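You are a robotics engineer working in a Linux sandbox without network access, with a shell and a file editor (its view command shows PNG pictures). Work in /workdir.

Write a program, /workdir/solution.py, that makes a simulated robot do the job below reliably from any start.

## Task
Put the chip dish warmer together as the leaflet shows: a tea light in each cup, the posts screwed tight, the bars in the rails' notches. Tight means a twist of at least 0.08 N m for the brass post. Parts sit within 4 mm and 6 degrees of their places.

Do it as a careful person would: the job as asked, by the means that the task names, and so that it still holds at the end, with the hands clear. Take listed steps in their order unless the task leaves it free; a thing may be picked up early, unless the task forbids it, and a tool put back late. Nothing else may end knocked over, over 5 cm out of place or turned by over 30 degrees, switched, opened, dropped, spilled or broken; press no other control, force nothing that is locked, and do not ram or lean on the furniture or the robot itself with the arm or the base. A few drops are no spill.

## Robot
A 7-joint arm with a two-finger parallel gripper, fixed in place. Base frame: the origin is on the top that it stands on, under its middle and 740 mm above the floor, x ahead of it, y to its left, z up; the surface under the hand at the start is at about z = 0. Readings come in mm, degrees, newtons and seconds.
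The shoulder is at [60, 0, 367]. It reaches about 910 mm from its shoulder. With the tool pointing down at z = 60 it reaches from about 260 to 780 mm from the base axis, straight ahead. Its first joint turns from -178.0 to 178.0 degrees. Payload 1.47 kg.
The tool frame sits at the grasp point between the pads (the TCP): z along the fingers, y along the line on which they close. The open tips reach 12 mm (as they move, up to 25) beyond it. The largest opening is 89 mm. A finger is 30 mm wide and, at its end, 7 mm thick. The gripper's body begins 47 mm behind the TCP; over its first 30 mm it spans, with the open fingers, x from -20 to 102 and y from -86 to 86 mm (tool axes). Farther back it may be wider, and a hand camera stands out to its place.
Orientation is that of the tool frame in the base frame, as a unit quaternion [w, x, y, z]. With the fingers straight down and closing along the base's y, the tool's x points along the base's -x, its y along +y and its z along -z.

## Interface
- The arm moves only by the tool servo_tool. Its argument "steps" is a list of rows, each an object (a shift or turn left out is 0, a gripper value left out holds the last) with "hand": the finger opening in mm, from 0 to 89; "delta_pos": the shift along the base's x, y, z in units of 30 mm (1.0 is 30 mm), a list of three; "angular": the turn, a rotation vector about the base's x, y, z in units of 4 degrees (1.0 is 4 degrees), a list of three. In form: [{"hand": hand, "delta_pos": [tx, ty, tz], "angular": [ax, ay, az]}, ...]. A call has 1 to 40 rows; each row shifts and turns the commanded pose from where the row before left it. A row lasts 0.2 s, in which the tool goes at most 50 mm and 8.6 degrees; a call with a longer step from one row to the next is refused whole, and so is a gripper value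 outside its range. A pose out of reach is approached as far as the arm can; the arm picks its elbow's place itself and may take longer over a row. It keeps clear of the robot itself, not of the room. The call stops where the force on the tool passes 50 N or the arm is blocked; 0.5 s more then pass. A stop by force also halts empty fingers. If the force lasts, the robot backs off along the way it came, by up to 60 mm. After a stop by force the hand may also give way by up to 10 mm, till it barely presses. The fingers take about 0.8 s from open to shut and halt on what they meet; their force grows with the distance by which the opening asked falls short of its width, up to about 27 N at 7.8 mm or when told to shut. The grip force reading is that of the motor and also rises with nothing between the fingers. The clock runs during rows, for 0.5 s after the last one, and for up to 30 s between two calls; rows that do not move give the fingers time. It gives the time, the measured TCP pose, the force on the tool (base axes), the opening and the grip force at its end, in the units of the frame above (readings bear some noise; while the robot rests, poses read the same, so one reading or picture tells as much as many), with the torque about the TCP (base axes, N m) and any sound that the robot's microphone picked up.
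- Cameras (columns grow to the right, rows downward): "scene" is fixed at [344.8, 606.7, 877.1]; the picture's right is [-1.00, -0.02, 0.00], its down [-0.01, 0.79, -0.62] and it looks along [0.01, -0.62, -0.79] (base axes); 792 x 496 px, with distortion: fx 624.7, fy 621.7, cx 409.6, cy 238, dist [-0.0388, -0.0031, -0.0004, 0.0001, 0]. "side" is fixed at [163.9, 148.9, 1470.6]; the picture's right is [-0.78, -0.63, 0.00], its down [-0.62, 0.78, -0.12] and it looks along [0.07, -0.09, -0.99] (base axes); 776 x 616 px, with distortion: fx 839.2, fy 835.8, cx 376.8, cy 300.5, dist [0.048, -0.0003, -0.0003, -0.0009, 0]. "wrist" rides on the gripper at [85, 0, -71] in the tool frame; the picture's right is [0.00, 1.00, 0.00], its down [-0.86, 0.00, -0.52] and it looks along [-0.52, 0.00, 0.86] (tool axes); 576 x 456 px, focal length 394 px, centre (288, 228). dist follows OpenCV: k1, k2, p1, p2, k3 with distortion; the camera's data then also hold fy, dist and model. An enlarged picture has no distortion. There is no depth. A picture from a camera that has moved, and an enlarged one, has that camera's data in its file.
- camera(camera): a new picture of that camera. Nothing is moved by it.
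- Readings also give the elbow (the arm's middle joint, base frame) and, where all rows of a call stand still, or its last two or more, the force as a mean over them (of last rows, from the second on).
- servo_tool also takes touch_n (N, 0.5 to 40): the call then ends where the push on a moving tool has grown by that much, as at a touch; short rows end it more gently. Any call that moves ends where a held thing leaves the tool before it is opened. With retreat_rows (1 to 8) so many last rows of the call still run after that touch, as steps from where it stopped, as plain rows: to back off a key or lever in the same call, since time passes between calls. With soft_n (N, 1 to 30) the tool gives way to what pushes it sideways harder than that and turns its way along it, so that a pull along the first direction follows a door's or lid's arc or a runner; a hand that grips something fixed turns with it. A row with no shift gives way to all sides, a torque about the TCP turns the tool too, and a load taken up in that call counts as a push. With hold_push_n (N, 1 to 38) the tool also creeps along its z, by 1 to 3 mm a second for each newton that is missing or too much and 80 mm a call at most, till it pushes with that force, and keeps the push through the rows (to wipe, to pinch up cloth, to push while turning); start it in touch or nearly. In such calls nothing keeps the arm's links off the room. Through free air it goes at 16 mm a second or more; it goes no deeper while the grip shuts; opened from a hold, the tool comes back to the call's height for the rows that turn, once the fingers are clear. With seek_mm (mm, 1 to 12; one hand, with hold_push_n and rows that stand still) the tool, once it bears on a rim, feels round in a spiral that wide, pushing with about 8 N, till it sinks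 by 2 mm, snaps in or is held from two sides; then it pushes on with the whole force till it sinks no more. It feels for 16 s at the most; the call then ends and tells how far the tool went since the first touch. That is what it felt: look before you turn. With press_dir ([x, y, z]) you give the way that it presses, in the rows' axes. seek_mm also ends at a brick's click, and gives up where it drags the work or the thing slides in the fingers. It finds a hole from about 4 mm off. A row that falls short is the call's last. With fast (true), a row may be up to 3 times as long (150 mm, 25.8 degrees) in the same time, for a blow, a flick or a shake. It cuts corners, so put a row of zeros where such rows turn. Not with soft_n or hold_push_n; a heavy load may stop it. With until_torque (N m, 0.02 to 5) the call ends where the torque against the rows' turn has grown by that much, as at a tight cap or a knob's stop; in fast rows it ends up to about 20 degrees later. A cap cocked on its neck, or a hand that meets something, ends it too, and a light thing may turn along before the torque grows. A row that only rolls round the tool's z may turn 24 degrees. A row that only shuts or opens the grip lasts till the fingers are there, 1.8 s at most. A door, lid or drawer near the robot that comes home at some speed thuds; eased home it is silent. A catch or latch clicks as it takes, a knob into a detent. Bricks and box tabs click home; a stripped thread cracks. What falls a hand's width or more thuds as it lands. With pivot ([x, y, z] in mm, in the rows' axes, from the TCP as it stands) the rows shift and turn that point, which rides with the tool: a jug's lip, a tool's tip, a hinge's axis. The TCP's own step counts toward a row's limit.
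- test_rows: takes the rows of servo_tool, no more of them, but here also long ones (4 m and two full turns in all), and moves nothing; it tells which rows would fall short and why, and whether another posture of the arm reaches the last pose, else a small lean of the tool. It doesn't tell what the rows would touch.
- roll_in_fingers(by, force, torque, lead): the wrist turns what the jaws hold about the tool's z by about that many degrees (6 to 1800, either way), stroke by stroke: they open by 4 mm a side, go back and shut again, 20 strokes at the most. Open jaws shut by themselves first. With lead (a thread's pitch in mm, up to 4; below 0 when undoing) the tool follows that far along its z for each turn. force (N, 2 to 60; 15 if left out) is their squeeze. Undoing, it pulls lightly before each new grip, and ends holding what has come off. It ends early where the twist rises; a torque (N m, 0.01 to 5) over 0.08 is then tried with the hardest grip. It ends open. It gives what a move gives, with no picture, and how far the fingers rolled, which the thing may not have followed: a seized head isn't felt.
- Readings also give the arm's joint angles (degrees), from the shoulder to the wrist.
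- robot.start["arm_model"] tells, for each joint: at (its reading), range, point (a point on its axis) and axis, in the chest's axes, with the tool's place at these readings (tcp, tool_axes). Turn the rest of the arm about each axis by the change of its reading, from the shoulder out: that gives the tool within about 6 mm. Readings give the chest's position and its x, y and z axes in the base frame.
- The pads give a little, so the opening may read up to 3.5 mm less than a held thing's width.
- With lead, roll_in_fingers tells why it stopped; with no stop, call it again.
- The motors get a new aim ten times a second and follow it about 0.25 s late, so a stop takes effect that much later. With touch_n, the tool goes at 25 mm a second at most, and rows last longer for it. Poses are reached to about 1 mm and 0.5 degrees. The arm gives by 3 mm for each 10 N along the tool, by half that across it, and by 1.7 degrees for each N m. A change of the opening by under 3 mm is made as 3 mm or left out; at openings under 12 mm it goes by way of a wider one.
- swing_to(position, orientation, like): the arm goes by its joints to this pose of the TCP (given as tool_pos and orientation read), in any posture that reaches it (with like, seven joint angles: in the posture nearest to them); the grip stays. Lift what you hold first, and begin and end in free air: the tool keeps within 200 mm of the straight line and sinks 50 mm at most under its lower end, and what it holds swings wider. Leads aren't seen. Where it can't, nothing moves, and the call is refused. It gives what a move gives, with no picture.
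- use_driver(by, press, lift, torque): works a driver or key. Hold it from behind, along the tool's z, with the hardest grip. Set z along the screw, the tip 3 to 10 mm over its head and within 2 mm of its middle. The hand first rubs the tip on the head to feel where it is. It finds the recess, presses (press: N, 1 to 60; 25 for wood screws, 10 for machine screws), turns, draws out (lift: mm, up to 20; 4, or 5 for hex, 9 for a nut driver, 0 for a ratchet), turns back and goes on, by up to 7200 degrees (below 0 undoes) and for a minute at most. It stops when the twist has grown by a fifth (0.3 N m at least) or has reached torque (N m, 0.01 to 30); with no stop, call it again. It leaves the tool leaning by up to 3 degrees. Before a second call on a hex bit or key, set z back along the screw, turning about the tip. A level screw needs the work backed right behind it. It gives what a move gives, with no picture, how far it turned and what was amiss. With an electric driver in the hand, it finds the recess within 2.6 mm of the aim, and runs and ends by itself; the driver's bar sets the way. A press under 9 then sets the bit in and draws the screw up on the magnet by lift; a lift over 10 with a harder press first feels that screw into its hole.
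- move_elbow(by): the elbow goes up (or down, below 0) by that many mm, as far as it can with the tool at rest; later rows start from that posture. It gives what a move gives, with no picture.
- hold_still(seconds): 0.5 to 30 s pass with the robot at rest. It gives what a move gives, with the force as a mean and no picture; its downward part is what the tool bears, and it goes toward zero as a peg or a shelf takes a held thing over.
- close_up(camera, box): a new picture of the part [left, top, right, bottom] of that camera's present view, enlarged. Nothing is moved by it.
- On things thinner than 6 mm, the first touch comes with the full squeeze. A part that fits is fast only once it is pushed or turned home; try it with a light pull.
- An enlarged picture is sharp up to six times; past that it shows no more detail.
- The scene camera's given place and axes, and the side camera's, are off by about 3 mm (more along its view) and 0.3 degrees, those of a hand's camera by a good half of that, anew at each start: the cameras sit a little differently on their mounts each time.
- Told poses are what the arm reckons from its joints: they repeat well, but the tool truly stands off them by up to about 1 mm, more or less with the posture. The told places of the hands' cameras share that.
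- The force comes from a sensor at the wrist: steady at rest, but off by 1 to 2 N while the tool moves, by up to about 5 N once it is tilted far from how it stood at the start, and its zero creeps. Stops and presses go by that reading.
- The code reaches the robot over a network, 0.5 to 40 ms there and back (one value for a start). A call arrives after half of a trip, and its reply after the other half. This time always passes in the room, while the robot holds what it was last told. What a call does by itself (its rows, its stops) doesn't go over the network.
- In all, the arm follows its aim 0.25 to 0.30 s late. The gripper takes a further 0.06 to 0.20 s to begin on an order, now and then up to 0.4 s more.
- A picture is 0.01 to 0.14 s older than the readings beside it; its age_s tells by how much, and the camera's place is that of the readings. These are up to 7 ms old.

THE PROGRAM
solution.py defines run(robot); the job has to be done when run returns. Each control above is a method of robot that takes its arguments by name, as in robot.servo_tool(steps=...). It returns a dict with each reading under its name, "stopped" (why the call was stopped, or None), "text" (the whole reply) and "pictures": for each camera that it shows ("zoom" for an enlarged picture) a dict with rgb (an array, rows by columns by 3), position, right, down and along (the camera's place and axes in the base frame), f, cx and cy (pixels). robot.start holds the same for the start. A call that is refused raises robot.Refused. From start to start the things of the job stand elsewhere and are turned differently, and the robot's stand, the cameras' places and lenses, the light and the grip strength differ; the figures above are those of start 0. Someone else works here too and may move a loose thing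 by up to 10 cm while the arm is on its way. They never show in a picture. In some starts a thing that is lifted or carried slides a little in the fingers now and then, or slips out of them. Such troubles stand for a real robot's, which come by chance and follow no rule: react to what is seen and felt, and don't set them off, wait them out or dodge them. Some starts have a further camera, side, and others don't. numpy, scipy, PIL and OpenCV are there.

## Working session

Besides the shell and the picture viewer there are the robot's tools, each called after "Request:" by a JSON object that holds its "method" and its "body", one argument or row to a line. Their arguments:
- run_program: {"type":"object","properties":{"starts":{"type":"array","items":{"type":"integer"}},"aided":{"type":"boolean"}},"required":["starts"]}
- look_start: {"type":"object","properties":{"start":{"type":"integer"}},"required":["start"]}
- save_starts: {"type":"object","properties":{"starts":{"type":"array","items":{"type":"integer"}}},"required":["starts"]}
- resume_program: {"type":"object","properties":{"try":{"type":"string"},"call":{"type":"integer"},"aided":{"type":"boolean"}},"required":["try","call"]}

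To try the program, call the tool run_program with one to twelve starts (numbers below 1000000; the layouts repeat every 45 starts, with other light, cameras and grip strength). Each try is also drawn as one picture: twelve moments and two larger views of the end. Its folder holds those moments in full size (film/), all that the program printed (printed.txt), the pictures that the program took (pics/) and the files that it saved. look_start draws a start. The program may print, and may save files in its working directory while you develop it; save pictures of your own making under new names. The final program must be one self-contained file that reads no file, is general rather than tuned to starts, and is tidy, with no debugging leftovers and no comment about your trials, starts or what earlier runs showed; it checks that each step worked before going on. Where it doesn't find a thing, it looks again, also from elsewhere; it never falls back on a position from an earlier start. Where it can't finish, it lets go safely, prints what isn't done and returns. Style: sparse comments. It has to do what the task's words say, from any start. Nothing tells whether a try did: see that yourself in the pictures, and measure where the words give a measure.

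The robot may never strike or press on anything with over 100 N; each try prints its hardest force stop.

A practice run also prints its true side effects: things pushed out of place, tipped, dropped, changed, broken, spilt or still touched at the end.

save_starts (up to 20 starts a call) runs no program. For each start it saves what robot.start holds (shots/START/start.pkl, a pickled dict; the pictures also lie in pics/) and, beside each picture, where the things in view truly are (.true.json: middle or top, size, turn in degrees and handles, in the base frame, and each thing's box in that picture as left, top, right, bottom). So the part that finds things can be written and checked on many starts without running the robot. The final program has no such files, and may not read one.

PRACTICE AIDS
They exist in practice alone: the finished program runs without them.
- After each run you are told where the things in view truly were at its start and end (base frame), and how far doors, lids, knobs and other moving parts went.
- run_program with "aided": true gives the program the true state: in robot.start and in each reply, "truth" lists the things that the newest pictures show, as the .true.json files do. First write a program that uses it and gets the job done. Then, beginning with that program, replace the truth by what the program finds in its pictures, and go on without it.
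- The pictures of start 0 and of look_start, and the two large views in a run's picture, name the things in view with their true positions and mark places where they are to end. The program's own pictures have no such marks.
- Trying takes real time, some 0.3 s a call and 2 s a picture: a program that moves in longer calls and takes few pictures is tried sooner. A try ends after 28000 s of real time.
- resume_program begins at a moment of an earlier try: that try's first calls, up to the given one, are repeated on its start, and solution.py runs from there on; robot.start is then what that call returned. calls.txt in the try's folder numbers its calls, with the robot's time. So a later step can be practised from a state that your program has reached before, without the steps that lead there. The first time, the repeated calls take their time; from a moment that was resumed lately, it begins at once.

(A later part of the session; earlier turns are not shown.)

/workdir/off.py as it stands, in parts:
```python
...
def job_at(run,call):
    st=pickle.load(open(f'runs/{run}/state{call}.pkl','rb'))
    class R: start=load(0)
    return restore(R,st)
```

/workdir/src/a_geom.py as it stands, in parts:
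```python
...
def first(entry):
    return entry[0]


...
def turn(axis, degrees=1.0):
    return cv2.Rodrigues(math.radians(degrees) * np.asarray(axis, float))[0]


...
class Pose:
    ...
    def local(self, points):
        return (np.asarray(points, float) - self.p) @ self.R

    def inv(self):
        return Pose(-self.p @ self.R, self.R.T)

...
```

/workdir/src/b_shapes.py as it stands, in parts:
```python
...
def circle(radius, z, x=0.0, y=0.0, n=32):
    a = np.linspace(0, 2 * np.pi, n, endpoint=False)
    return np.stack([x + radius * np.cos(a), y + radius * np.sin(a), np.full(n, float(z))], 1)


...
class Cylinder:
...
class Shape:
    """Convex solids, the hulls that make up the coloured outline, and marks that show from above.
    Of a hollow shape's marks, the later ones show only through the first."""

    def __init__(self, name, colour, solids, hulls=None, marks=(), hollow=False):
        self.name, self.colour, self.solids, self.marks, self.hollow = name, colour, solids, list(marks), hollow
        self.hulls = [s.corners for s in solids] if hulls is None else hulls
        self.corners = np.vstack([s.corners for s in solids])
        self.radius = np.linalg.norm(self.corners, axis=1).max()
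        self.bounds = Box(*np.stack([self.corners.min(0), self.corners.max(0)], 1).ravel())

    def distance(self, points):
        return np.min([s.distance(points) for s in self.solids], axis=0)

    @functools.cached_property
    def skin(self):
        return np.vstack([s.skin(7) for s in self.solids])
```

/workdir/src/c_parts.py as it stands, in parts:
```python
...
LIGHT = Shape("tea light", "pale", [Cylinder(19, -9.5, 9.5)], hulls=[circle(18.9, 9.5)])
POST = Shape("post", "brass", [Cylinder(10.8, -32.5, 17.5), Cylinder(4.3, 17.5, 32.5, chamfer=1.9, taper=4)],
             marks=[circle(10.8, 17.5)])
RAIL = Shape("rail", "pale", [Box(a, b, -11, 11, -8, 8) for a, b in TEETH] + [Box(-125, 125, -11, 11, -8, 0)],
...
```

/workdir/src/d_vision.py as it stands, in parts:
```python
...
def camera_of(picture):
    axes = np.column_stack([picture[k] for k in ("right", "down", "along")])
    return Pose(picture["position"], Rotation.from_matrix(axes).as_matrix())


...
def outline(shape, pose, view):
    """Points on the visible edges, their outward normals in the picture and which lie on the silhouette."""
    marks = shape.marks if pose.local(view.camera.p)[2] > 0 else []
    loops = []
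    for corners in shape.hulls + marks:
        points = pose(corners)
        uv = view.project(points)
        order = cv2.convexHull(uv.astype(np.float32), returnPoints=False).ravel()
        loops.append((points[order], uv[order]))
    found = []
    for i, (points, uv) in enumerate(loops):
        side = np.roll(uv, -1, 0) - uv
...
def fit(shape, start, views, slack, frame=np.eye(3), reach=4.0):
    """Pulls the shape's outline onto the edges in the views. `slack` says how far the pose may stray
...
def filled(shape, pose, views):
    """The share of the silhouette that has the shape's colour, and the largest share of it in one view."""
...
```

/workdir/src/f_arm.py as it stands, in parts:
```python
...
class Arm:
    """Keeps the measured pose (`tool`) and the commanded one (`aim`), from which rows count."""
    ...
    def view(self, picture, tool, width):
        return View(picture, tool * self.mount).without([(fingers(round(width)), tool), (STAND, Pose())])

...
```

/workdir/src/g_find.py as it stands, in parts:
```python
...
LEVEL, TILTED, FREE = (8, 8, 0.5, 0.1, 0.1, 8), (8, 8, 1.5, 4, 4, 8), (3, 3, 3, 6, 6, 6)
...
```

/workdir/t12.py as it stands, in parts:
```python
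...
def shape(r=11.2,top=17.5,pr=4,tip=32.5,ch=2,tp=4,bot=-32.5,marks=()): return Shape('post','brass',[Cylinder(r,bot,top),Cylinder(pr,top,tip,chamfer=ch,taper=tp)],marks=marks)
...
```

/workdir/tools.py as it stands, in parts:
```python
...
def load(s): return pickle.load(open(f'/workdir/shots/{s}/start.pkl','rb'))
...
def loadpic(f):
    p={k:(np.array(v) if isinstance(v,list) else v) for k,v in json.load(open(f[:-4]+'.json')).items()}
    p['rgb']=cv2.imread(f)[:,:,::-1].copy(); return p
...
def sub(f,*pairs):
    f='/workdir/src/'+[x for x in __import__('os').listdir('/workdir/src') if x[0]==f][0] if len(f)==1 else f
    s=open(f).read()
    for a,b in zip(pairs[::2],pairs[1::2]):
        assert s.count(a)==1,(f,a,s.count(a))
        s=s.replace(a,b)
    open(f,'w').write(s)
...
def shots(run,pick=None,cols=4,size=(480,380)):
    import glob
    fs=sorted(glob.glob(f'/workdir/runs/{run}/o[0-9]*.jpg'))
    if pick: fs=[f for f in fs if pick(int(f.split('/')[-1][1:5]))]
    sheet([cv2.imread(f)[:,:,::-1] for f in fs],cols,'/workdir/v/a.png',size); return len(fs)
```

```bash
cd /workdir && cat tools.py dev_hook.py dev_c.py off.py; cat runs/020_start0/printed.txt | cut -c1-220; ls runs/020_start0
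```

```text
import pickle, json, numpy as np, cv2
def load(s): return pickle.load(open(f'/workdir/shots/{s}/start.pkl','rb'))
def sheet(ims, cols, path, size=None):
    if size: ims=[cv2.resize(i,size,interpolation=cv2.INTER_AREA) for i in ims]
    h=max(i.shape[0] for i in ims); w=max(i.shape[1] for i in ims)
    rows=(len(ims)+cols-1)//cols
    out=np.zeros((rows*h,cols*w,3),np.uint8)
    for k,i in enumerate(ims):
        out[k//cols*h:k//cols*h+i.shape[0],k%cols*w:k%cols*w+i.shape[1]]=i
    cv2.imwrite(path,out[:,:,::-1])
def truth(s):
    T={}
    for c in ('scene','side','wrist'):
        for t in json.load(open(f'/workdir/shots/{s}/pics/000_{c}.true.json'))['things']:
            T[(t['name'],tuple(t['centre']))]=t
    return list(T.values())
def proj(p,P):
    d=np.asarray(P,float)-p['position']; z=d@p['along']; x=d@p['right']/z; y=d@p['down']/z
    if 'dist' in p:
        k1,k2,p1,p2,k3=p['dist']; r=x*x+y*y; g=1+r*(k1+r*(k2+r*k3))
        x,y=x*g+2*p1*x*y+p2*(r+2*x*x), y*g+p1*(r+2*y*y)+2*p2*x*y
    return np.stack([p['f']*x+p['cx'],p.get('fy',p['f'])*y+p['cy']],-1)
def ortho(p,x0,x1,y0,y1,z,res):
    X,Y=np.meshgrid(np.arange(x0,x1,res),np.arange(y1,y0,-res))
    uv=proj(p,np.stack([X,Y,X*0+z],-1)).astype(np.float32)
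    return cv2.remap(p['rgb'],uv[...,0],uv[...,1],cv2.INTER_LINEAR)
def loadpic(f):
    p={k:(np.array(v) if isinstance(v,list) else v) for k,v in json.load(open(f[:-4]+'.json')).items()}
    p['rgb']=cv2.imread(f)[:,:,::-1].copy(); return p
def ortho2(p,o,yaw,u0,u1,v0,v1,z,res,grid=10):
    U,V=np.meshgrid(np.arange(u0,u1,res),np.arange(v1,v0,-res)); c,s=np.cos(np.radians(yaw)),np.sin(np.radians(yaw))
    uv=proj(p,np.stack([o[0]+c*U-s*V,o[1]+s*U+c*V,U*0+z],-1)).astype(np.float32)
    im=cv2.remap(p['rgb'],uv[...,0],uv[...,1],cv2.INTER_LINEAR)
    if grid:
        for u in range(int(np.ceil(u0/grid))*grid,int(u1),grid):
            x=int(round((u-u0)/res)); cv2.line(im,(x,0),(x,8),(0,255,255),1)
            if u%(grid*2)==0: cv2.putText(im,str(u),(x-8,20),0,.35,(0,255,255),1)
        for v in range(int(np.ceil(v0/grid))*grid,int(v1),grid):
            y=int(round((v1-v)/res)); cv2.line(im,(0,y),(8,y),(0,255,255),1)
            if v%(grid*2)==0: cv2.putText(im,str(v),(10,y+4),0,.35,(0,255,255),1)
    return im
def ray(p,u,v):
    d=p['along']+p['right']*(u-p['cx'])/p['f']+p['down']*(v-p['cy'])/p.get('fy',p['f']); return d/np.linalg.norm(d)
def tri(obs):
    A=np.zeros((3,3));b=np.zeros(3)
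    for p,u,v in obs:
        d=ray(p,u,v); M=np.eye(3)-np.outer(d,d); A+=M; b+=M@p['position']
    return np.linalg.solve(A,b)
def onz(p,u,v,z):
    d=ray(p,u,v); return p['position']+d*(z-p['position'][2])/d[2]
def source(*names):
    import glob
    return ''.join(open(f).read() for f in sorted(glob.glob('/workdir/src/*.py')) if not names or f.split('/')[-1][0] in names)
def draw(G,im,view,shape,pose,col=(0,255,255),k=2,step=1.5):
    sp,n,o=G['outline'](shape,pose,view,step)
    for u,v in view.project(sp): cv2.circle(im,(int(((u+.5)*k-.5)*8),int(((v+.5)*k-.5)*8)),4,col,-1,cv2.LINE_AA,3)
def big(p,k=2,g=.7): return cv2.resize((255*(p['rgb']/255.)**g).astype(np.uint8),None,fx=k,fy=k,interpolation=cv2.INTER_CUBIC)
def build(*extra):
    open('/workdir/solution.py','w').write(source()+''.join(open('/workdir/'+e).read() for e in extra))
def sub(f,*pairs):
    f='/workdir/src/'+[x for x in __import__('os').listdir('/workdir/src') if x[0]==f][0] if len(f)==1 else f
    s=open(f).read()
    for a,b in zip(pairs[::2],pairs[1::2]):
        assert s.count(a)==1,(f,a,s.count(a))
        s=s.replace(a,b)
    open(f,'w').write(s)
def resume(run,call,*extra):
    st=pickle.load(open(f'/workdir/runs/{run}/state{call}.pkl','rb'))
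    open('/workdir/solution.py','w').write(source()+f'\nSTATE={st!r}\nCALL0={call}\n'+''.join(open('/workdir/'+e).read() for e in ('dev_hook.py',)+extra))
def shots(run,pick=None,cols=4,size=(480,380)):
    import glob
    fs=sorted(glob.glob(f'/workdir/runs/{run}/o[0-9]*.jpg'))
    if pick: fs=[f for f in fs if pick(int(f.split('/')[-1][1:5]))]
    sheet([cv2.imread(f)[:,:,::-1] for f in fs],cols,'/workdir/v/a.png',size); return len(fs)

# ---- development hooks
import pickle, time as _time, traceback
NAME={'candle cup':CUP,'tea light':LIGHT,'brass post':POST,'notched rail':RAIL,'grid bar':BAR}
BYNAME={s.name:s for s in COUNTS}
class Spy:
    def __init__(s,r): s.r=r; s.start=r.start; s.Refused=r.Refused; s.n=globals().get('CALL0',0); s.truth=r.start.get('truth'); s.t=r.start.get('time',0)
    def __getattr__(s,k):
        f=getattr(s.r,k)
        def g(**kw):
            r=f(**kw); s.n+=1; s.t=r.get('time',s.t)
            if r.get('truth'): s.truth=r['truth']
            if r.get('stopped') and "row's line" not in r['stopped']: print(f'  #{s.n} {k} stopped:',r['stopped'][:110],r.get('wrist_force'))
            return r
        return g
SPY=None; SHOTS=[]
def err(shape,pose):
    T=[t for t in (SPY.truth or []) if NAME.get(t['name']) is shape]
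    if not T: return ''
    t=min(T,key=lambda t:np.linalg.norm(t['centre']-pose.p))
    return f"e{(pose.p-t['centre']).round(1)} tilt {angle_between(pose.R[:,2],Z):.0f}/{t['tilt']}"
def overlay(view,items,label):
    im=np.ascontiguousarray((255*(view.rgb/255.)**.7).astype(np.uint8))
    for sh,pose in items:
        for u,v in view.project(outline(sh,pose,view)[0]): cv2.circle(im,(int(u+.5),int(v+.5)),0,(0,255,255),-1)
    cv2.putText(im,f'{SPY.n} {label}',(4,16),0,.55,(255,0,255),2)
    cv2.imwrite(f'o{SPY.n:04d}_{len(SHOTS)}.jpg',im[:,:,::-1],[1,93]); SHOTS.append(1)
def snapshot(job,label):
    r=job.room; P=lambda p: None if p is None else (p.p.tolist(),p.R.tolist())
    st=dict(call=SPY.n,plate=P(r.plate.pose),board=P(r.board),mount=P(job.arm.mount),aim=P(job.arm.aim),
        things=[(t.shape.name,P(t.pose),P(t.seat)) for t in r.things],load=job.load and (r.things.index(job.load[0]),P(job.load[1]),job.load[2]))
    pickle.dump(st,open(f'state{SPY.n}.pkl','wb')); print(f'-- #{SPY.n} t={SPY.t:.0f} {label}')
def restore(robot,st):
    P=lambda p: None if p is None else Pose(*p)
    if 'wrist' not in (robot.start.get('pictures') or {}):
        robot.start=dict(robot.start); robot.start['pictures']={'wrist':dict(position=[0,0,0],right=X,down=Y,along=Z)}
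    job=Job(robot); job.room=r=Room(P(st['plate'])); r.board=P(st['board']); job.arm.mount=P(st['mount']); job.arm.aim=P(st['aim'])
    for n,p,s in st['things']:
        t=Thing(BYNAME[n],P(p)); t.seat=s and min((q for sh,q in SEATS if sh is t.shape),key=lambda q:np.linalg.norm(q.p-s[0])); r.things.append(t)
    if st['load']: job.load=Load(r.things[st['load'][0]],P(st['load'][1]),(*st['load'],22)[2])
    return job
def after(cls,name,post):
    f=getattr(cls,name)
    def g(self,*a,**k):
        r=f(self,*a,**k); post(self,r,*a); return r
    setattr(cls,name,g)
LAST={}
after(Handler,'look',lambda s,r: LAST.update(view=r))
def sf(sh,p,v): return f's{fit(sh,p,[v],(.05,)*6,reach=.6)[0]:.2f} f{filled(sh,p,[v])[0]:.2f}'
def _refit(s,r,t): print(f'  #{SPY.n} refit',t.shape.name,err(t.shape,t.pose),sf(t.shape,t.pose,LAST['view'])); overlay(LAST['view'],[(t.shape,t.pose)],'refit')
after(Handler,'refit',_refit)
_rl=Handler.refit_load
def _refit_load(s,view):
    h0=s.load[1]; _rl(s,view); t,h,_=s.load
    print(f'  #{SPY.n} load',t.shape.name,'shift',(h.p-h0.p).round(1),turn_vector(h.R@h0.R.T).round(1),err(t.shape,s.arm.tool*h),'w',s.arm.width,sf(t.shape,s.arm.tool*h,view))
    overlay(view,[(t.shape,s.arm.tool*h),(PLATE_FACE,s.room.plate.pose)],'load')
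Handler.refit_load=_refit_load
def _fp(s,r,view,*a):
    print(f'  #{SPY.n} plate',s.room.plate.pose.local(r.p).round(1),round(heading(r.R[:,0])-heading(s.room.plate.pose.R[:,0]),2),sf(PLATE_FACE,r,view.without(s.room.placed([s.room.plate]))))
    if not s.load: overlay(view,[(PLATE_FACE,r)],'plate')
after(Handler,'fit_plate',_fp)
after(Handler,'lower',lambda s,r,*a: print(f'  #{SPY.n} above {r:.1f} F',s.arm.force,'J',np.round(s.arm.reply['joint angles'])))
after(Handler,'pick',lambda s,r,t,*a: print(f'  #{SPY.n} picked {t.shape.name} at {t.pose.p.round()} lean {math.degrees(math.asin(s.arm.tool.R[2,0])):.0f} twist {twist_of(s.arm.tool):.0f} w {s.arm.width} Fz {s.arm.force[2]}'))
after(Handler,'set_down',lambda s,r,*a: snapshot(s,'set down'))
for _n in ('survey','slide_plate','insert','recover'): after(Job,_n,lambda s,r,*a,_n=_n: s.room and snapshot(s,_n+' '+(a[0].shape.name if a else '')))
after(Handler,'take_stock',lambda s,r,vs: (print('  stock',[(t.shape.name[:3],*t.pose.p.round().astype(int).tolist()) for t in s.room.things if not t.seat] if len(vs)==1 else len(s.room.things)),[overlay(v,s.room.placed(),'stock') for v in vs]))
after(Job,'screw',lambda s,r,home: print(f"  #{SPY.n} screwed {(s.arm.tool*s.load.held).p[2]-home:.1f}",s.arm.reply.get('fingers rolled'),s.arm.reply.get('strokes')))
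_sd=Job.seated
def _seated(s,t,v):
    p=t.pose; r=_sd(s,t,v); sc,q=fit(t.shape,p,[v],(3,3,3,4,4,4),reach=3)
    print(f'  #{SPY.n} seated',t.shape.name,r,f'{sc:.2f}',p.local(q.p).round(1),turn_vector(p.R.T@q.R).round(1),err(t.shape,p)); overlay(v,[(t.shape,t.pose)],'seated'); return r
Job.seated=_seated
_run=run
def run(robot): _run(spy(robot))
def spy(robot):
    global SPY; SPY=Spy(robot); np.set_printoptions(suppress=True,linewidth=200); return SPY
def run(robot):
    if robot.start["time"]<1: return _run(spy(robot))
    job=restore(spy(robot),STATE)
    job.survey=job.slide_plate=lambda: None
    if 'SETUP' in globals(): SETUP(job)
    try: job.assemble()
    except Setback as e: print('STOP',e)
    job.withdraw(); print([s.name for s,_ in job.open_seats()])
from tools import *
G={}; exec(source()+open('dev_hook.py').read(),G); globals().update(G)
import time,glob
np.set_printoptions(suppress=True,linewidth=200)
def job_at(run,call):
    st=pickle.load(open(f'runs/{run}/state{call}.pkl','rb'))
    class R: start=load(0)
    return restore(R,st)
  #233 refit post e[-0.3 -0.1 -0.1] tilt 90/90 s0.47 f0.82
Trying again: no way to take the post.
  stock [('rai', 169, -380, 18), ('rai', 125, -333, 19), ('bar', -19, -310, 18), ('bar', 21, -270, 18), ('bar', 61, -231, 18), ('bar', 100, -191, 18), ('pos', 309, 180, 11)]
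-- #236 t=570 recover 
  #238 refit post e[-0.2 -0.1 -0.2] tilt 90/90 s0.45 f0.81
Trying again: no way to take the post.
  stock [('rai', 169, -380, 18), ('rai', 125, -333, 19), ('bar', -19, -310, 18), ('bar', 21, -270, 18), ('bar', 61, -231, 18), ('bar', 100, -191, 18), ('pos', 308, 181, 11)]
-- #241 t=578 recover 
  #243 refit post e[ 7.5 12.8 -0.1] tilt 90/90 s0.45 f0.79
  #245 picked post at [317. 193.  11.] lean -40 twist 22 w 21.6 Fz 0.0
  #247 load post shift [0.7 0.  2.1] [0.3 6.3 0.2] e[ 9.5 10.1 -2.3] tilt 84/90 w 21.6 s0.59 f0.99
  #249 above -0.0 F [ 1.9 -0.2  1.9] J [ 172.  -73. -124.   90.  -51.  101.   21.]
-- #250 t=594 set down
  #252 refit post e[10.7 11.3 -0.2] tilt 90/90 s0.46 f0.81
  #254 picked post at [407. 190.  21.] lean -40 twist 18 w 21.2 Fz 0.1
  #256 load post shift [ 0.1 -0.   0. ] [-0.   0.1 -0. ] e[-0.5  0.4 15.8] tilt 0/180 w 21.2 s0.43 f0.73
  #258 above 14.5 F [-4.2 -1.1 -1.4] J [  98.  -85. -132.  144. -100.   13.  -28.]
-- #259 t=609 set down
  #261 refit post e[ 0.1 -0.1 -0.5] tilt 0/180 s0.31 f0.82
  #266 picked post at [405. 188.  43.] lean 0 twist 1 w 22.0 Fz -1.8
  #268 load post shift [-0.6 -0.  -0. ] [0. 0. 0.] e[-0.2  0.4  0.4] tilt 0/180 w 22.0 s0.27 f0.76
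  #268 plate [-0.8 -0.9 -0. ] -0.15 s0.47 f0.99
  #273 above 8.5 F [-0.4  0.8  0.2] J [ 14. -64. -97. 169. -93.  64.  59.]
  #277 load post shift [ 0.1 -0.   0. ] [ 0. -0.  0.] e[-0.2  0.7  0.4] tilt 1/179 w 22.0 s0.23 f0.75
  #277 plate [ 0.2 -0.   0. ] -0.01 s0.46 f0.99
  #282 above 8.3 F [ 0.1  0.6 -0.4] J [ 15. -59. -97. 169. -91.  58.  58.]
  #283 servo_tool stopped: stopped in row 3: it sank and bears again, or is held from two sides; the commanded pose is now the measured o [-0.4, 1.2, 0.7]
  #286 roll_in_fingers stopped: the grip shut on nothing [-0.1, 0.6, 0.0]
Trying again: the post won't tighten.
  #292 plate [ 1.4 -0.1 -0. ] 0.02 s0.48 f0.94
  stock [('rai', 169, -380, 18), ('rai', 125, -333, 19), ('bar', -19, -310, 18), ('bar', 21, -270, 18), ('bar', 61, -231, 18), ('bar', 100, -191, 18), ('pos', 224, -171, 35)]
-- #292 t=856 recover 
Trying again: no way to take the post.
  #296 plate [ 0.4  0.2 -0.1] 0.13 s0.48 f0.99
  stock [('rai', 169, -380, 18), ('rai', 125, -333, 19), ('bar', -19, -310, 18), ('bar', 21, -270, 18), ('bar', 61, -231, 18), ('bar', 100, -191, 18), ('pos', 224, -171, 35)]
-- #296 t=861 recover 
Trying again: no way to take the post.
  #300 plate [-0.3 -0.  -0.1] 0.03 s0.49 f0.99
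  stock [('rai', 169, -380, 18), ('rai', 125, -333, 19), ('bar', -19, -310, 18), ('bar', 21, -270, 18), ('bar', 61, -231, 18), ('bar', 100, -191, 18), ('pos', 224, -171, 35)]
-- #300 t=866 recover 
Trying again: no way to take the post.
  #304 plate [ 0.2 -0.3 -0.1] -0.08 s0.48 f0.99
  stock [('rai', 169, -380, 18), ('rai', 125, -333, 19), ('bar', -19, -310, 18), ('bar', 21, -270, 18), ('bar', 61, -231, 18), ('bar', 100, -191, 18), ('pos', 224, -171, 35)]
-- #304 t=871 recover 
Trying again: no way to take the post.
  #308 plate [-0.3  0.6 -0.1] 0.1 s0.44 f0.99
  stock [('rai', 169, -380, 18), ('rai', 125, -333, 19), ('bar', -19, -310, 18), ('bar', 21, -270, 18), ('bar', 61, -231, 18), ('bar', 100, -191, 18), ('pos', 224, -171, 35)]
-- #308 t=875 recover 
STOP too many setbacks
['post', 'rail', 'rail', 'bar', 'bar', 'bar', 'bar']
calls.txt
film
film.png
o0233_0.jpg
o0236_1.jpg
o0238_2.jpg
o0241_3.jpg
o0243_4.jpg
o0247_5.jpg
o0252_6.jpg
o0256_7.jpg
o0261_8.jpg
o0268_9.jpg
o0277_10.jpg
o0292_11.jpg
o0292_12.jpg
o0296_13.jpg
o0296_14.jpg
o0300_15.jpg
o0300_16.jpg
o0304_17.jpg
o0304_18.jpg
o0308_19.jpg
o0308_20.jpg
pics
printed.txt
solution.py
state236.pkl
state241.pkl
state250.pkl
state259.pkl
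state292.pkl
state296.pkl
state300.pkl
state304.pkl
state308.pkl
```

View /workdir/start0/pics/000_scene.png

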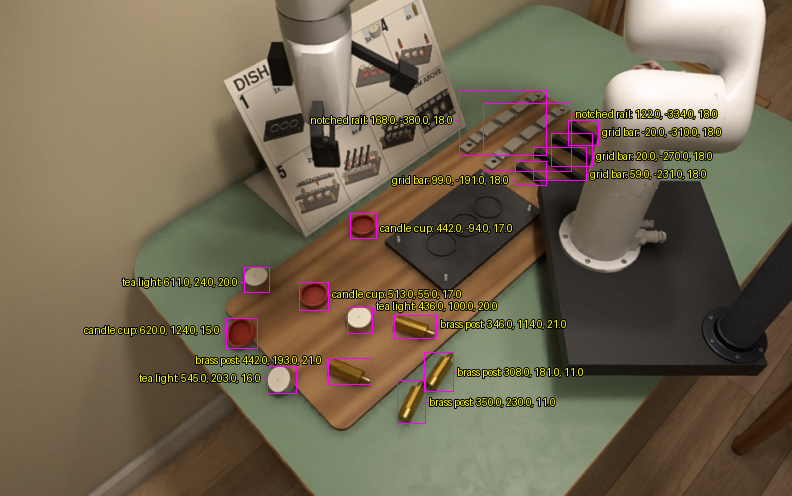

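```bash
cd /workdir && python3 -c "
from tools import *
print(shots('020_start0',lambda n:n in (233,243,247,252,256,261),3,(576,456)))"; ls runs/020_start0/pics | head -40
```

```text
6
274_wrist.json
274_wrist.png
277_wrist.json
277_wrist.png
280_wrist.json
280_wrist.png
282_wrist.json
282_wrist.png
285_wrist.json
285_wrist.png
287_wrist.json
287_wrist.png
291_wrist.json
291_wrist.png
297_wrist.json
297_wrist.png
301_wrist.json
301_wrist.png
306_wrist.json
306_wrist.png
313_wrist.json
313_wrist.png
323_wrist.json
323_wrist.png
339_wrist.json
339_wrist.png
341_wrist.json
341_wrist.png
343_wrist.json
343_wrist.png
345_wrist.json
345_wrist.png
347_wrist.json
347_wrist.png
349_wrist.json
349_wrist.png
351_wrist.json
351_wrist.png
353_wrist.json
353_wrist.png
```

View /workdir/v/a.png

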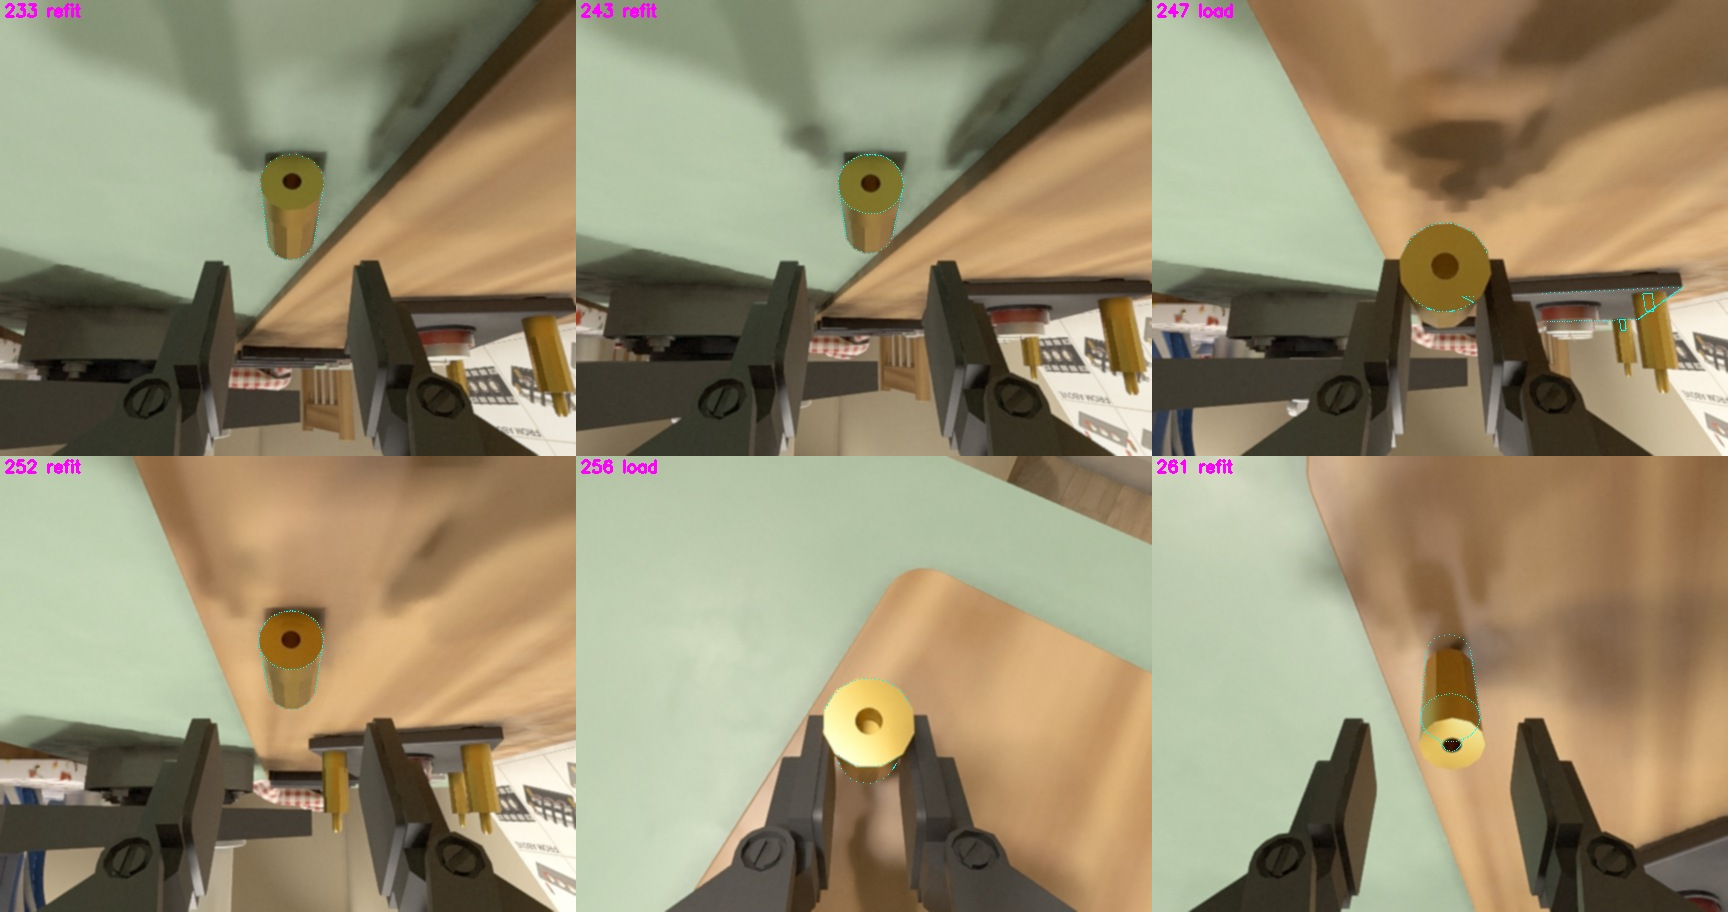

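```bash
cd /workdir
python3 - <<'E'
from tools import *
sub('b','''    """Convex solids, the hulls that make up the coloured outline, and marks that show from above.
    Of a hollow shape's marks, the later ones show only through the first."""

    def __init__(self, name, colour, solids, hulls=None, marks=(), hollow=False):
        self.name, self.colour, self.solids, self.marks, self.hollow = name, colour, solids, list(marks), hollow
''','''    """Convex solids, the hulls that make up the coloured outline, and marks that show from above or from under it.
    Of a hollow shape's marks, the later ones show only through the first."""

    def __init__(self, name, colour, solids, hulls=None, marks=(), under=(), hollow=False):
        self.name, self.colour, self.solids = name, colour, solids
        self.marks, self.under, self.hollow = marks, under, hollow
''')
sub('c','''POST = Shape("post", "brass", [Cylinder(10.8, -32.5, 17.5), Cylinder(4.3, 17.5, 32.5, chamfer=1.9, taper=4)],
             marks=[circle(10.8, 17.5)])''','''PIN = Cylinder(4.3, 17.5, 32.5, chamfer=1.9, taper=4)
POST = Shape("post", "brass", [Cylinder(10.8, -32.5, 17.5), PIN],
             marks=[circle(10.8, 17.5), PIN.corners], under=[circle(10.8, -32.5), circle(3.3, -32.5)])''')
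sub('d','''    marks = shape.marks if pose.local(view.camera.p)[2] > 0 else []
''','''    eye = pose.local(view.camera.p)[2]
    marks = [m for m in shape.marks if eye > m[0, 2]] + [m for m in shape.under if eye < m[0, 2]]
''')
E
cat runs/020_start0/pics/274_wrist.json; echo; sed -n 228,262p runs/020_start0/calls.txt | cut -c1-200; ls runs; cat t8.py; cat t11.py
```

```text
{"position": [361.2, -284.8, 189.3], "right": [-0.6678, -0.7444, 0.0001], "down": [-0.6388, 0.5731, 0.5134], "along": [-0.3822, 0.3428, -0.8582], "f": 394.3, "cx": 288.0, "cy": 228.0, "age_s": 0.045}
228 537.0 s roll_in_fingers
229 557.0 s roll_in_fingers
230 558.9 s servo_tool
231 558.9 s camera
232 565.6 s servo_tool
233 565.6 s camera
234 567.0 s servo_tool
235 569.5 s servo_tool
236 569.6 s camera
237 574.4 s servo_tool
238 574.4 s camera
239 575.8 s servo_tool
240 578.3 s servo_tool
241 578.3 s camera
242 583.2 s servo_tool
243 583.2 s camera
244 585.7 s servo_tool
245 587.4 s servo_tool
246 588.8 s servo_tool
247 588.8 s camera
248 590.0 s servo_tool
249 591.6 s servo_tool
250 593.8 s servo_tool
251 596.0 s servo_tool
252 596.0 s camera
253 598.8 s servo_tool
254 600.8 s servo_tool
255 604.6 s servo_tool
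256 604.6 s camera
257 605.8 s servo_tool
258 607.0 s servo_tool
259 609.0 s servo_tool
260 612.7 s servo_tool
261 612.7 s camera
262 615.4 s servo_tool
002_start1
005_start0
006_start13
007_start0
008_start0
009_start21
010_start40
011_start25
012_start25
013_start1
013_start20
013_start23
013_start33
013_start5
013_start8
014_start0
015_start0
016_start0
017_start0
018_start0
019_start0
020_start0
from tools import *
G={}; exec(source(),G); globals().update(G)
import time,sys,glob
NAME={'candle cup':CUP,'tea light':LIGHT,'brass post':POST,'notched rail':RAIL,'grid bar':BAR}
ims=[]
for f in sys.argv[1:]:
    s=int(f.split('start')[1]); st,out=pickle.load(open(f+'/survey.pkl','rb'))
    class R: start=st
    arm=Arm(R); arm.calibrate([(o[0],0,0) for o in out]); vs=[]
    for p,tp,tR,w in out: vs.append(arm.view(p,Pose(tp,tR),w))
    pic=st['pictures']['scene']; pl=find_plate(View(pic,camera_of(pic)))[0]
    sc=0; h=Handler(R); h.room=Room(pl); pl=h.fit_plate(vs[2],True); sc=fit(PLATE_FACE,pl,vs[2:3],(.1,)*6,reach=.6)[0]; room=Room(pl); sb,b=fit(BOARD,room.board,vs,(10,10,.1,.1,.1,2))
    print('== start',s,'plate',pl.p.round(1),round(heading(pl.R[:,0]),2),round(sc,2),'board',room.board.local(b.p).round(1),round(sb,2))
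    vs=[v.without(room.placed()) for v in vs]; T=truth(s%45); vs0=vs
    for sh in COUNTS:
        t=time.time(); found=detect(sh,vs,room,COUNTS[sh]+1); line=''
        for th in found:
            tt=min([x for x in T if NAME[x['name']] is sh],key=lambda x:np.linalg.norm(x['centre']-th.pose.p)); e=th.pose.p-tt['centre']
            tilt=angle_between(th.pose.R[:,2],Z); h=wrap(heading(th.pose.R[:,2])-tt['yaw']-90) if sh is POST else 0
            line+=f" [{fit(sh,th.pose,vs,(.1,)*6,reach=.6)[0]:.2f} e{np.linalg.norm(e[:2]):.1f},{e[2]:.1f} t{tilt:.0f}/{tt['tilt']}"+"]"
        print(f'{sh.name:9s}{time.time()-t:4.1f}s',line); room.things+=found[:COUNTS[sh]]
    for o,v in zip(out,vs0):
        im=big(o[0],1,.7)
        for th in room.things: 
            sp=outline(th.shape,th.pose,v)[0]
            for u,w in v.project(sp): cv2.circle(im,(int(u+.5),int(w+.5)),0,(0,255,255),-1)
        ims.append(im)
sheet(ims[:15],5,'v/a.png',(480,380))
from tools import *
G={}; exec(source(),G); globals().update(G)
import time,sys
NAME={'candle cup':CUP,'tea light':LIGHT,'brass post':POST,'notched rail':RAIL,'grid bar':BAR}
def plate_of(s):
    if s in (1,16,32,37,38): return flat(226.3,-127.3,24,45)
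    return {8:flat(250,220,24,90),20:flat(250,220,24,90),23:flat(250,120,24,90),25:flat(320,-250,24,0)}.get(s,flat(261.6,-92,24,45))
def room_of(s):
    room=Room(plate_of(s)); seen=set()
    for t in truth(s):
        sh=NAME[t['name']]; R=turn(Z,t['yaw'])
        if sh is BAR: R=turn(Z,t['yaw']+90)@turn(X,t['tilt'])
        if sh is POST: R=turn(Z,t['yaw']+90)@turn(Y,90 if t['tilt']>45 else 0)
        p=np.array(t['centre'],float)
        if t['tilt'] not in (0,90): p[2]=10-(sh.corners@R[2]).min()
        room.things.append(Thing(sh,Pose(p,R)))
    return room
if __name__=='__main__':
  for s in map(int,sys.argv[1:]):
    room=room_of(s); t=time.time(); pose,bl=plate_shift(room)
    line=f'{s} '
    if pose:
        line+=f"shift {room.plate.pose.local(pose.p)[:2].round()} {wrap(heading(pose.R[:,0])-heading(room.board.R[:,0])):.0f} r {[round(across(p-SHOULDER)) for p in pose([(x,y,0) for x,y in STUDS])]} st {min(STAND.distance(pose((x,y,60))) for x,y in STUDS):.0f} {[b.shape.name for b in bl]} {time.time()-t:.1f}s"
        for b in bl:
            pl=free_places(room,b,away_from=pose); c,tool,w=best_grasp(room,b,pl); line+=f' reloc {c:.1f}'
            if tool: b.pose=best_release(room,b,tool.inv()*b.pose,w[0],pl,tool)[1]
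        room.move_plate(pose)
    print(line); line=''
    seats=[(CUP,flat(x,0,7)) for x in RINGS]+[(LIGHT,flat(x,0,14.5)) for x in RINGS]+[(POST,flat(x,y,32.5)) for x,y in STUDS]+[(RAIL,flat(0,y,58)) for y in (-56,56)]+[(BAR,flat(x,0,65.7,90)) for x in NOTCHES]
    for sh,seat in seats:
        t=time.time(); opts=[]
        for th in room.loose(sh):
            ok=upright(th.pose); pl=turned_places(sh,room.plate.pose*seat) if ok else free_places(room,th) if sh is POST else free_places(room,th,turn(X,90))
            opts.append((*best_grasp(room,th,pl),th,ok))
        if not opts: line+=' [none]'; continue
        c,tool,w,th,ok=min(opts,key=first)
        line+=f" {sh.name[:3]}{c:.0f}"+(f"(l{math.degrees(math.asin(tool.R[2,0])):.0f},t{twist_of(tool):.0f},o{w[1]-w[0]})" if tool else '')+(f'{time.time()-t:.0f}s' if time.time()-t>2 else '')
        th.seat=seat; th.pose=room.plate.pose*seat
    print('   ',line)
```

```bash
cd /workdir && cat > t15.py <<'E'
from off import *
job=job_at('020_start0',236); room=job.room; nominal=Arm(type('R',(),dict(start=load(0)))).mount
def view_of(f,w):
    p=loadpic(f); tool=camera_of(p)*nominal.inv(); return job.arm.view(p,tool,w),tool
def flipped(p): return p*Pose((0,0,-15),turn(X,180))
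for n,w,pose in ((274,44,Pose((308.3,180.7,10.8),turn(Z,239)@turn(Y,90))),(285,44,Pose((308.3,180.7,10.8),turn(Z,239)@turn(Y,90))),(277,89,Pose((308.3,180.7,10.8),turn(Z,239)@turn(Y,90))),(301,44,Pose((405,188,42.5),turn(X,180)))):
    v,tool=view_of(f'runs/020_start0/pics/{n}_wrist.png',w)
    for name,p in (('true',pose),('flip',flipped(pose) if n!=301 else Pose(pose.p))):
        s,q=fit(POST,p,[v],LEVEL); print(n,name,round(s,2),q.p.round(1),np.round(filled(POST,q,[v]),2))
E
python3 t15.py
```

```text
274 true 0.0 [308.3 180.7  10.8] [0. 0.]
274 flip 0.0 [316.  193.6  10.8] [0. 0.]
285 true 0.49 [309.4 180.9  10.8] [0.83 1.  ]
285 flip 0.3 [317.1 193.8  10.8] [0.77 1.  ]
277 true 0.46 [308.3 180.4  10.9] [0.82 1.  ]
277 flip 0.37 [316.1 193.2  10.9] [0.81 1.  ]
301 true 0.28 [405.5 190.6  42.5] [0.72 1.  ]
301 flip 0.22 [406.  187.9  42.5] [0.62 1.  ]
```

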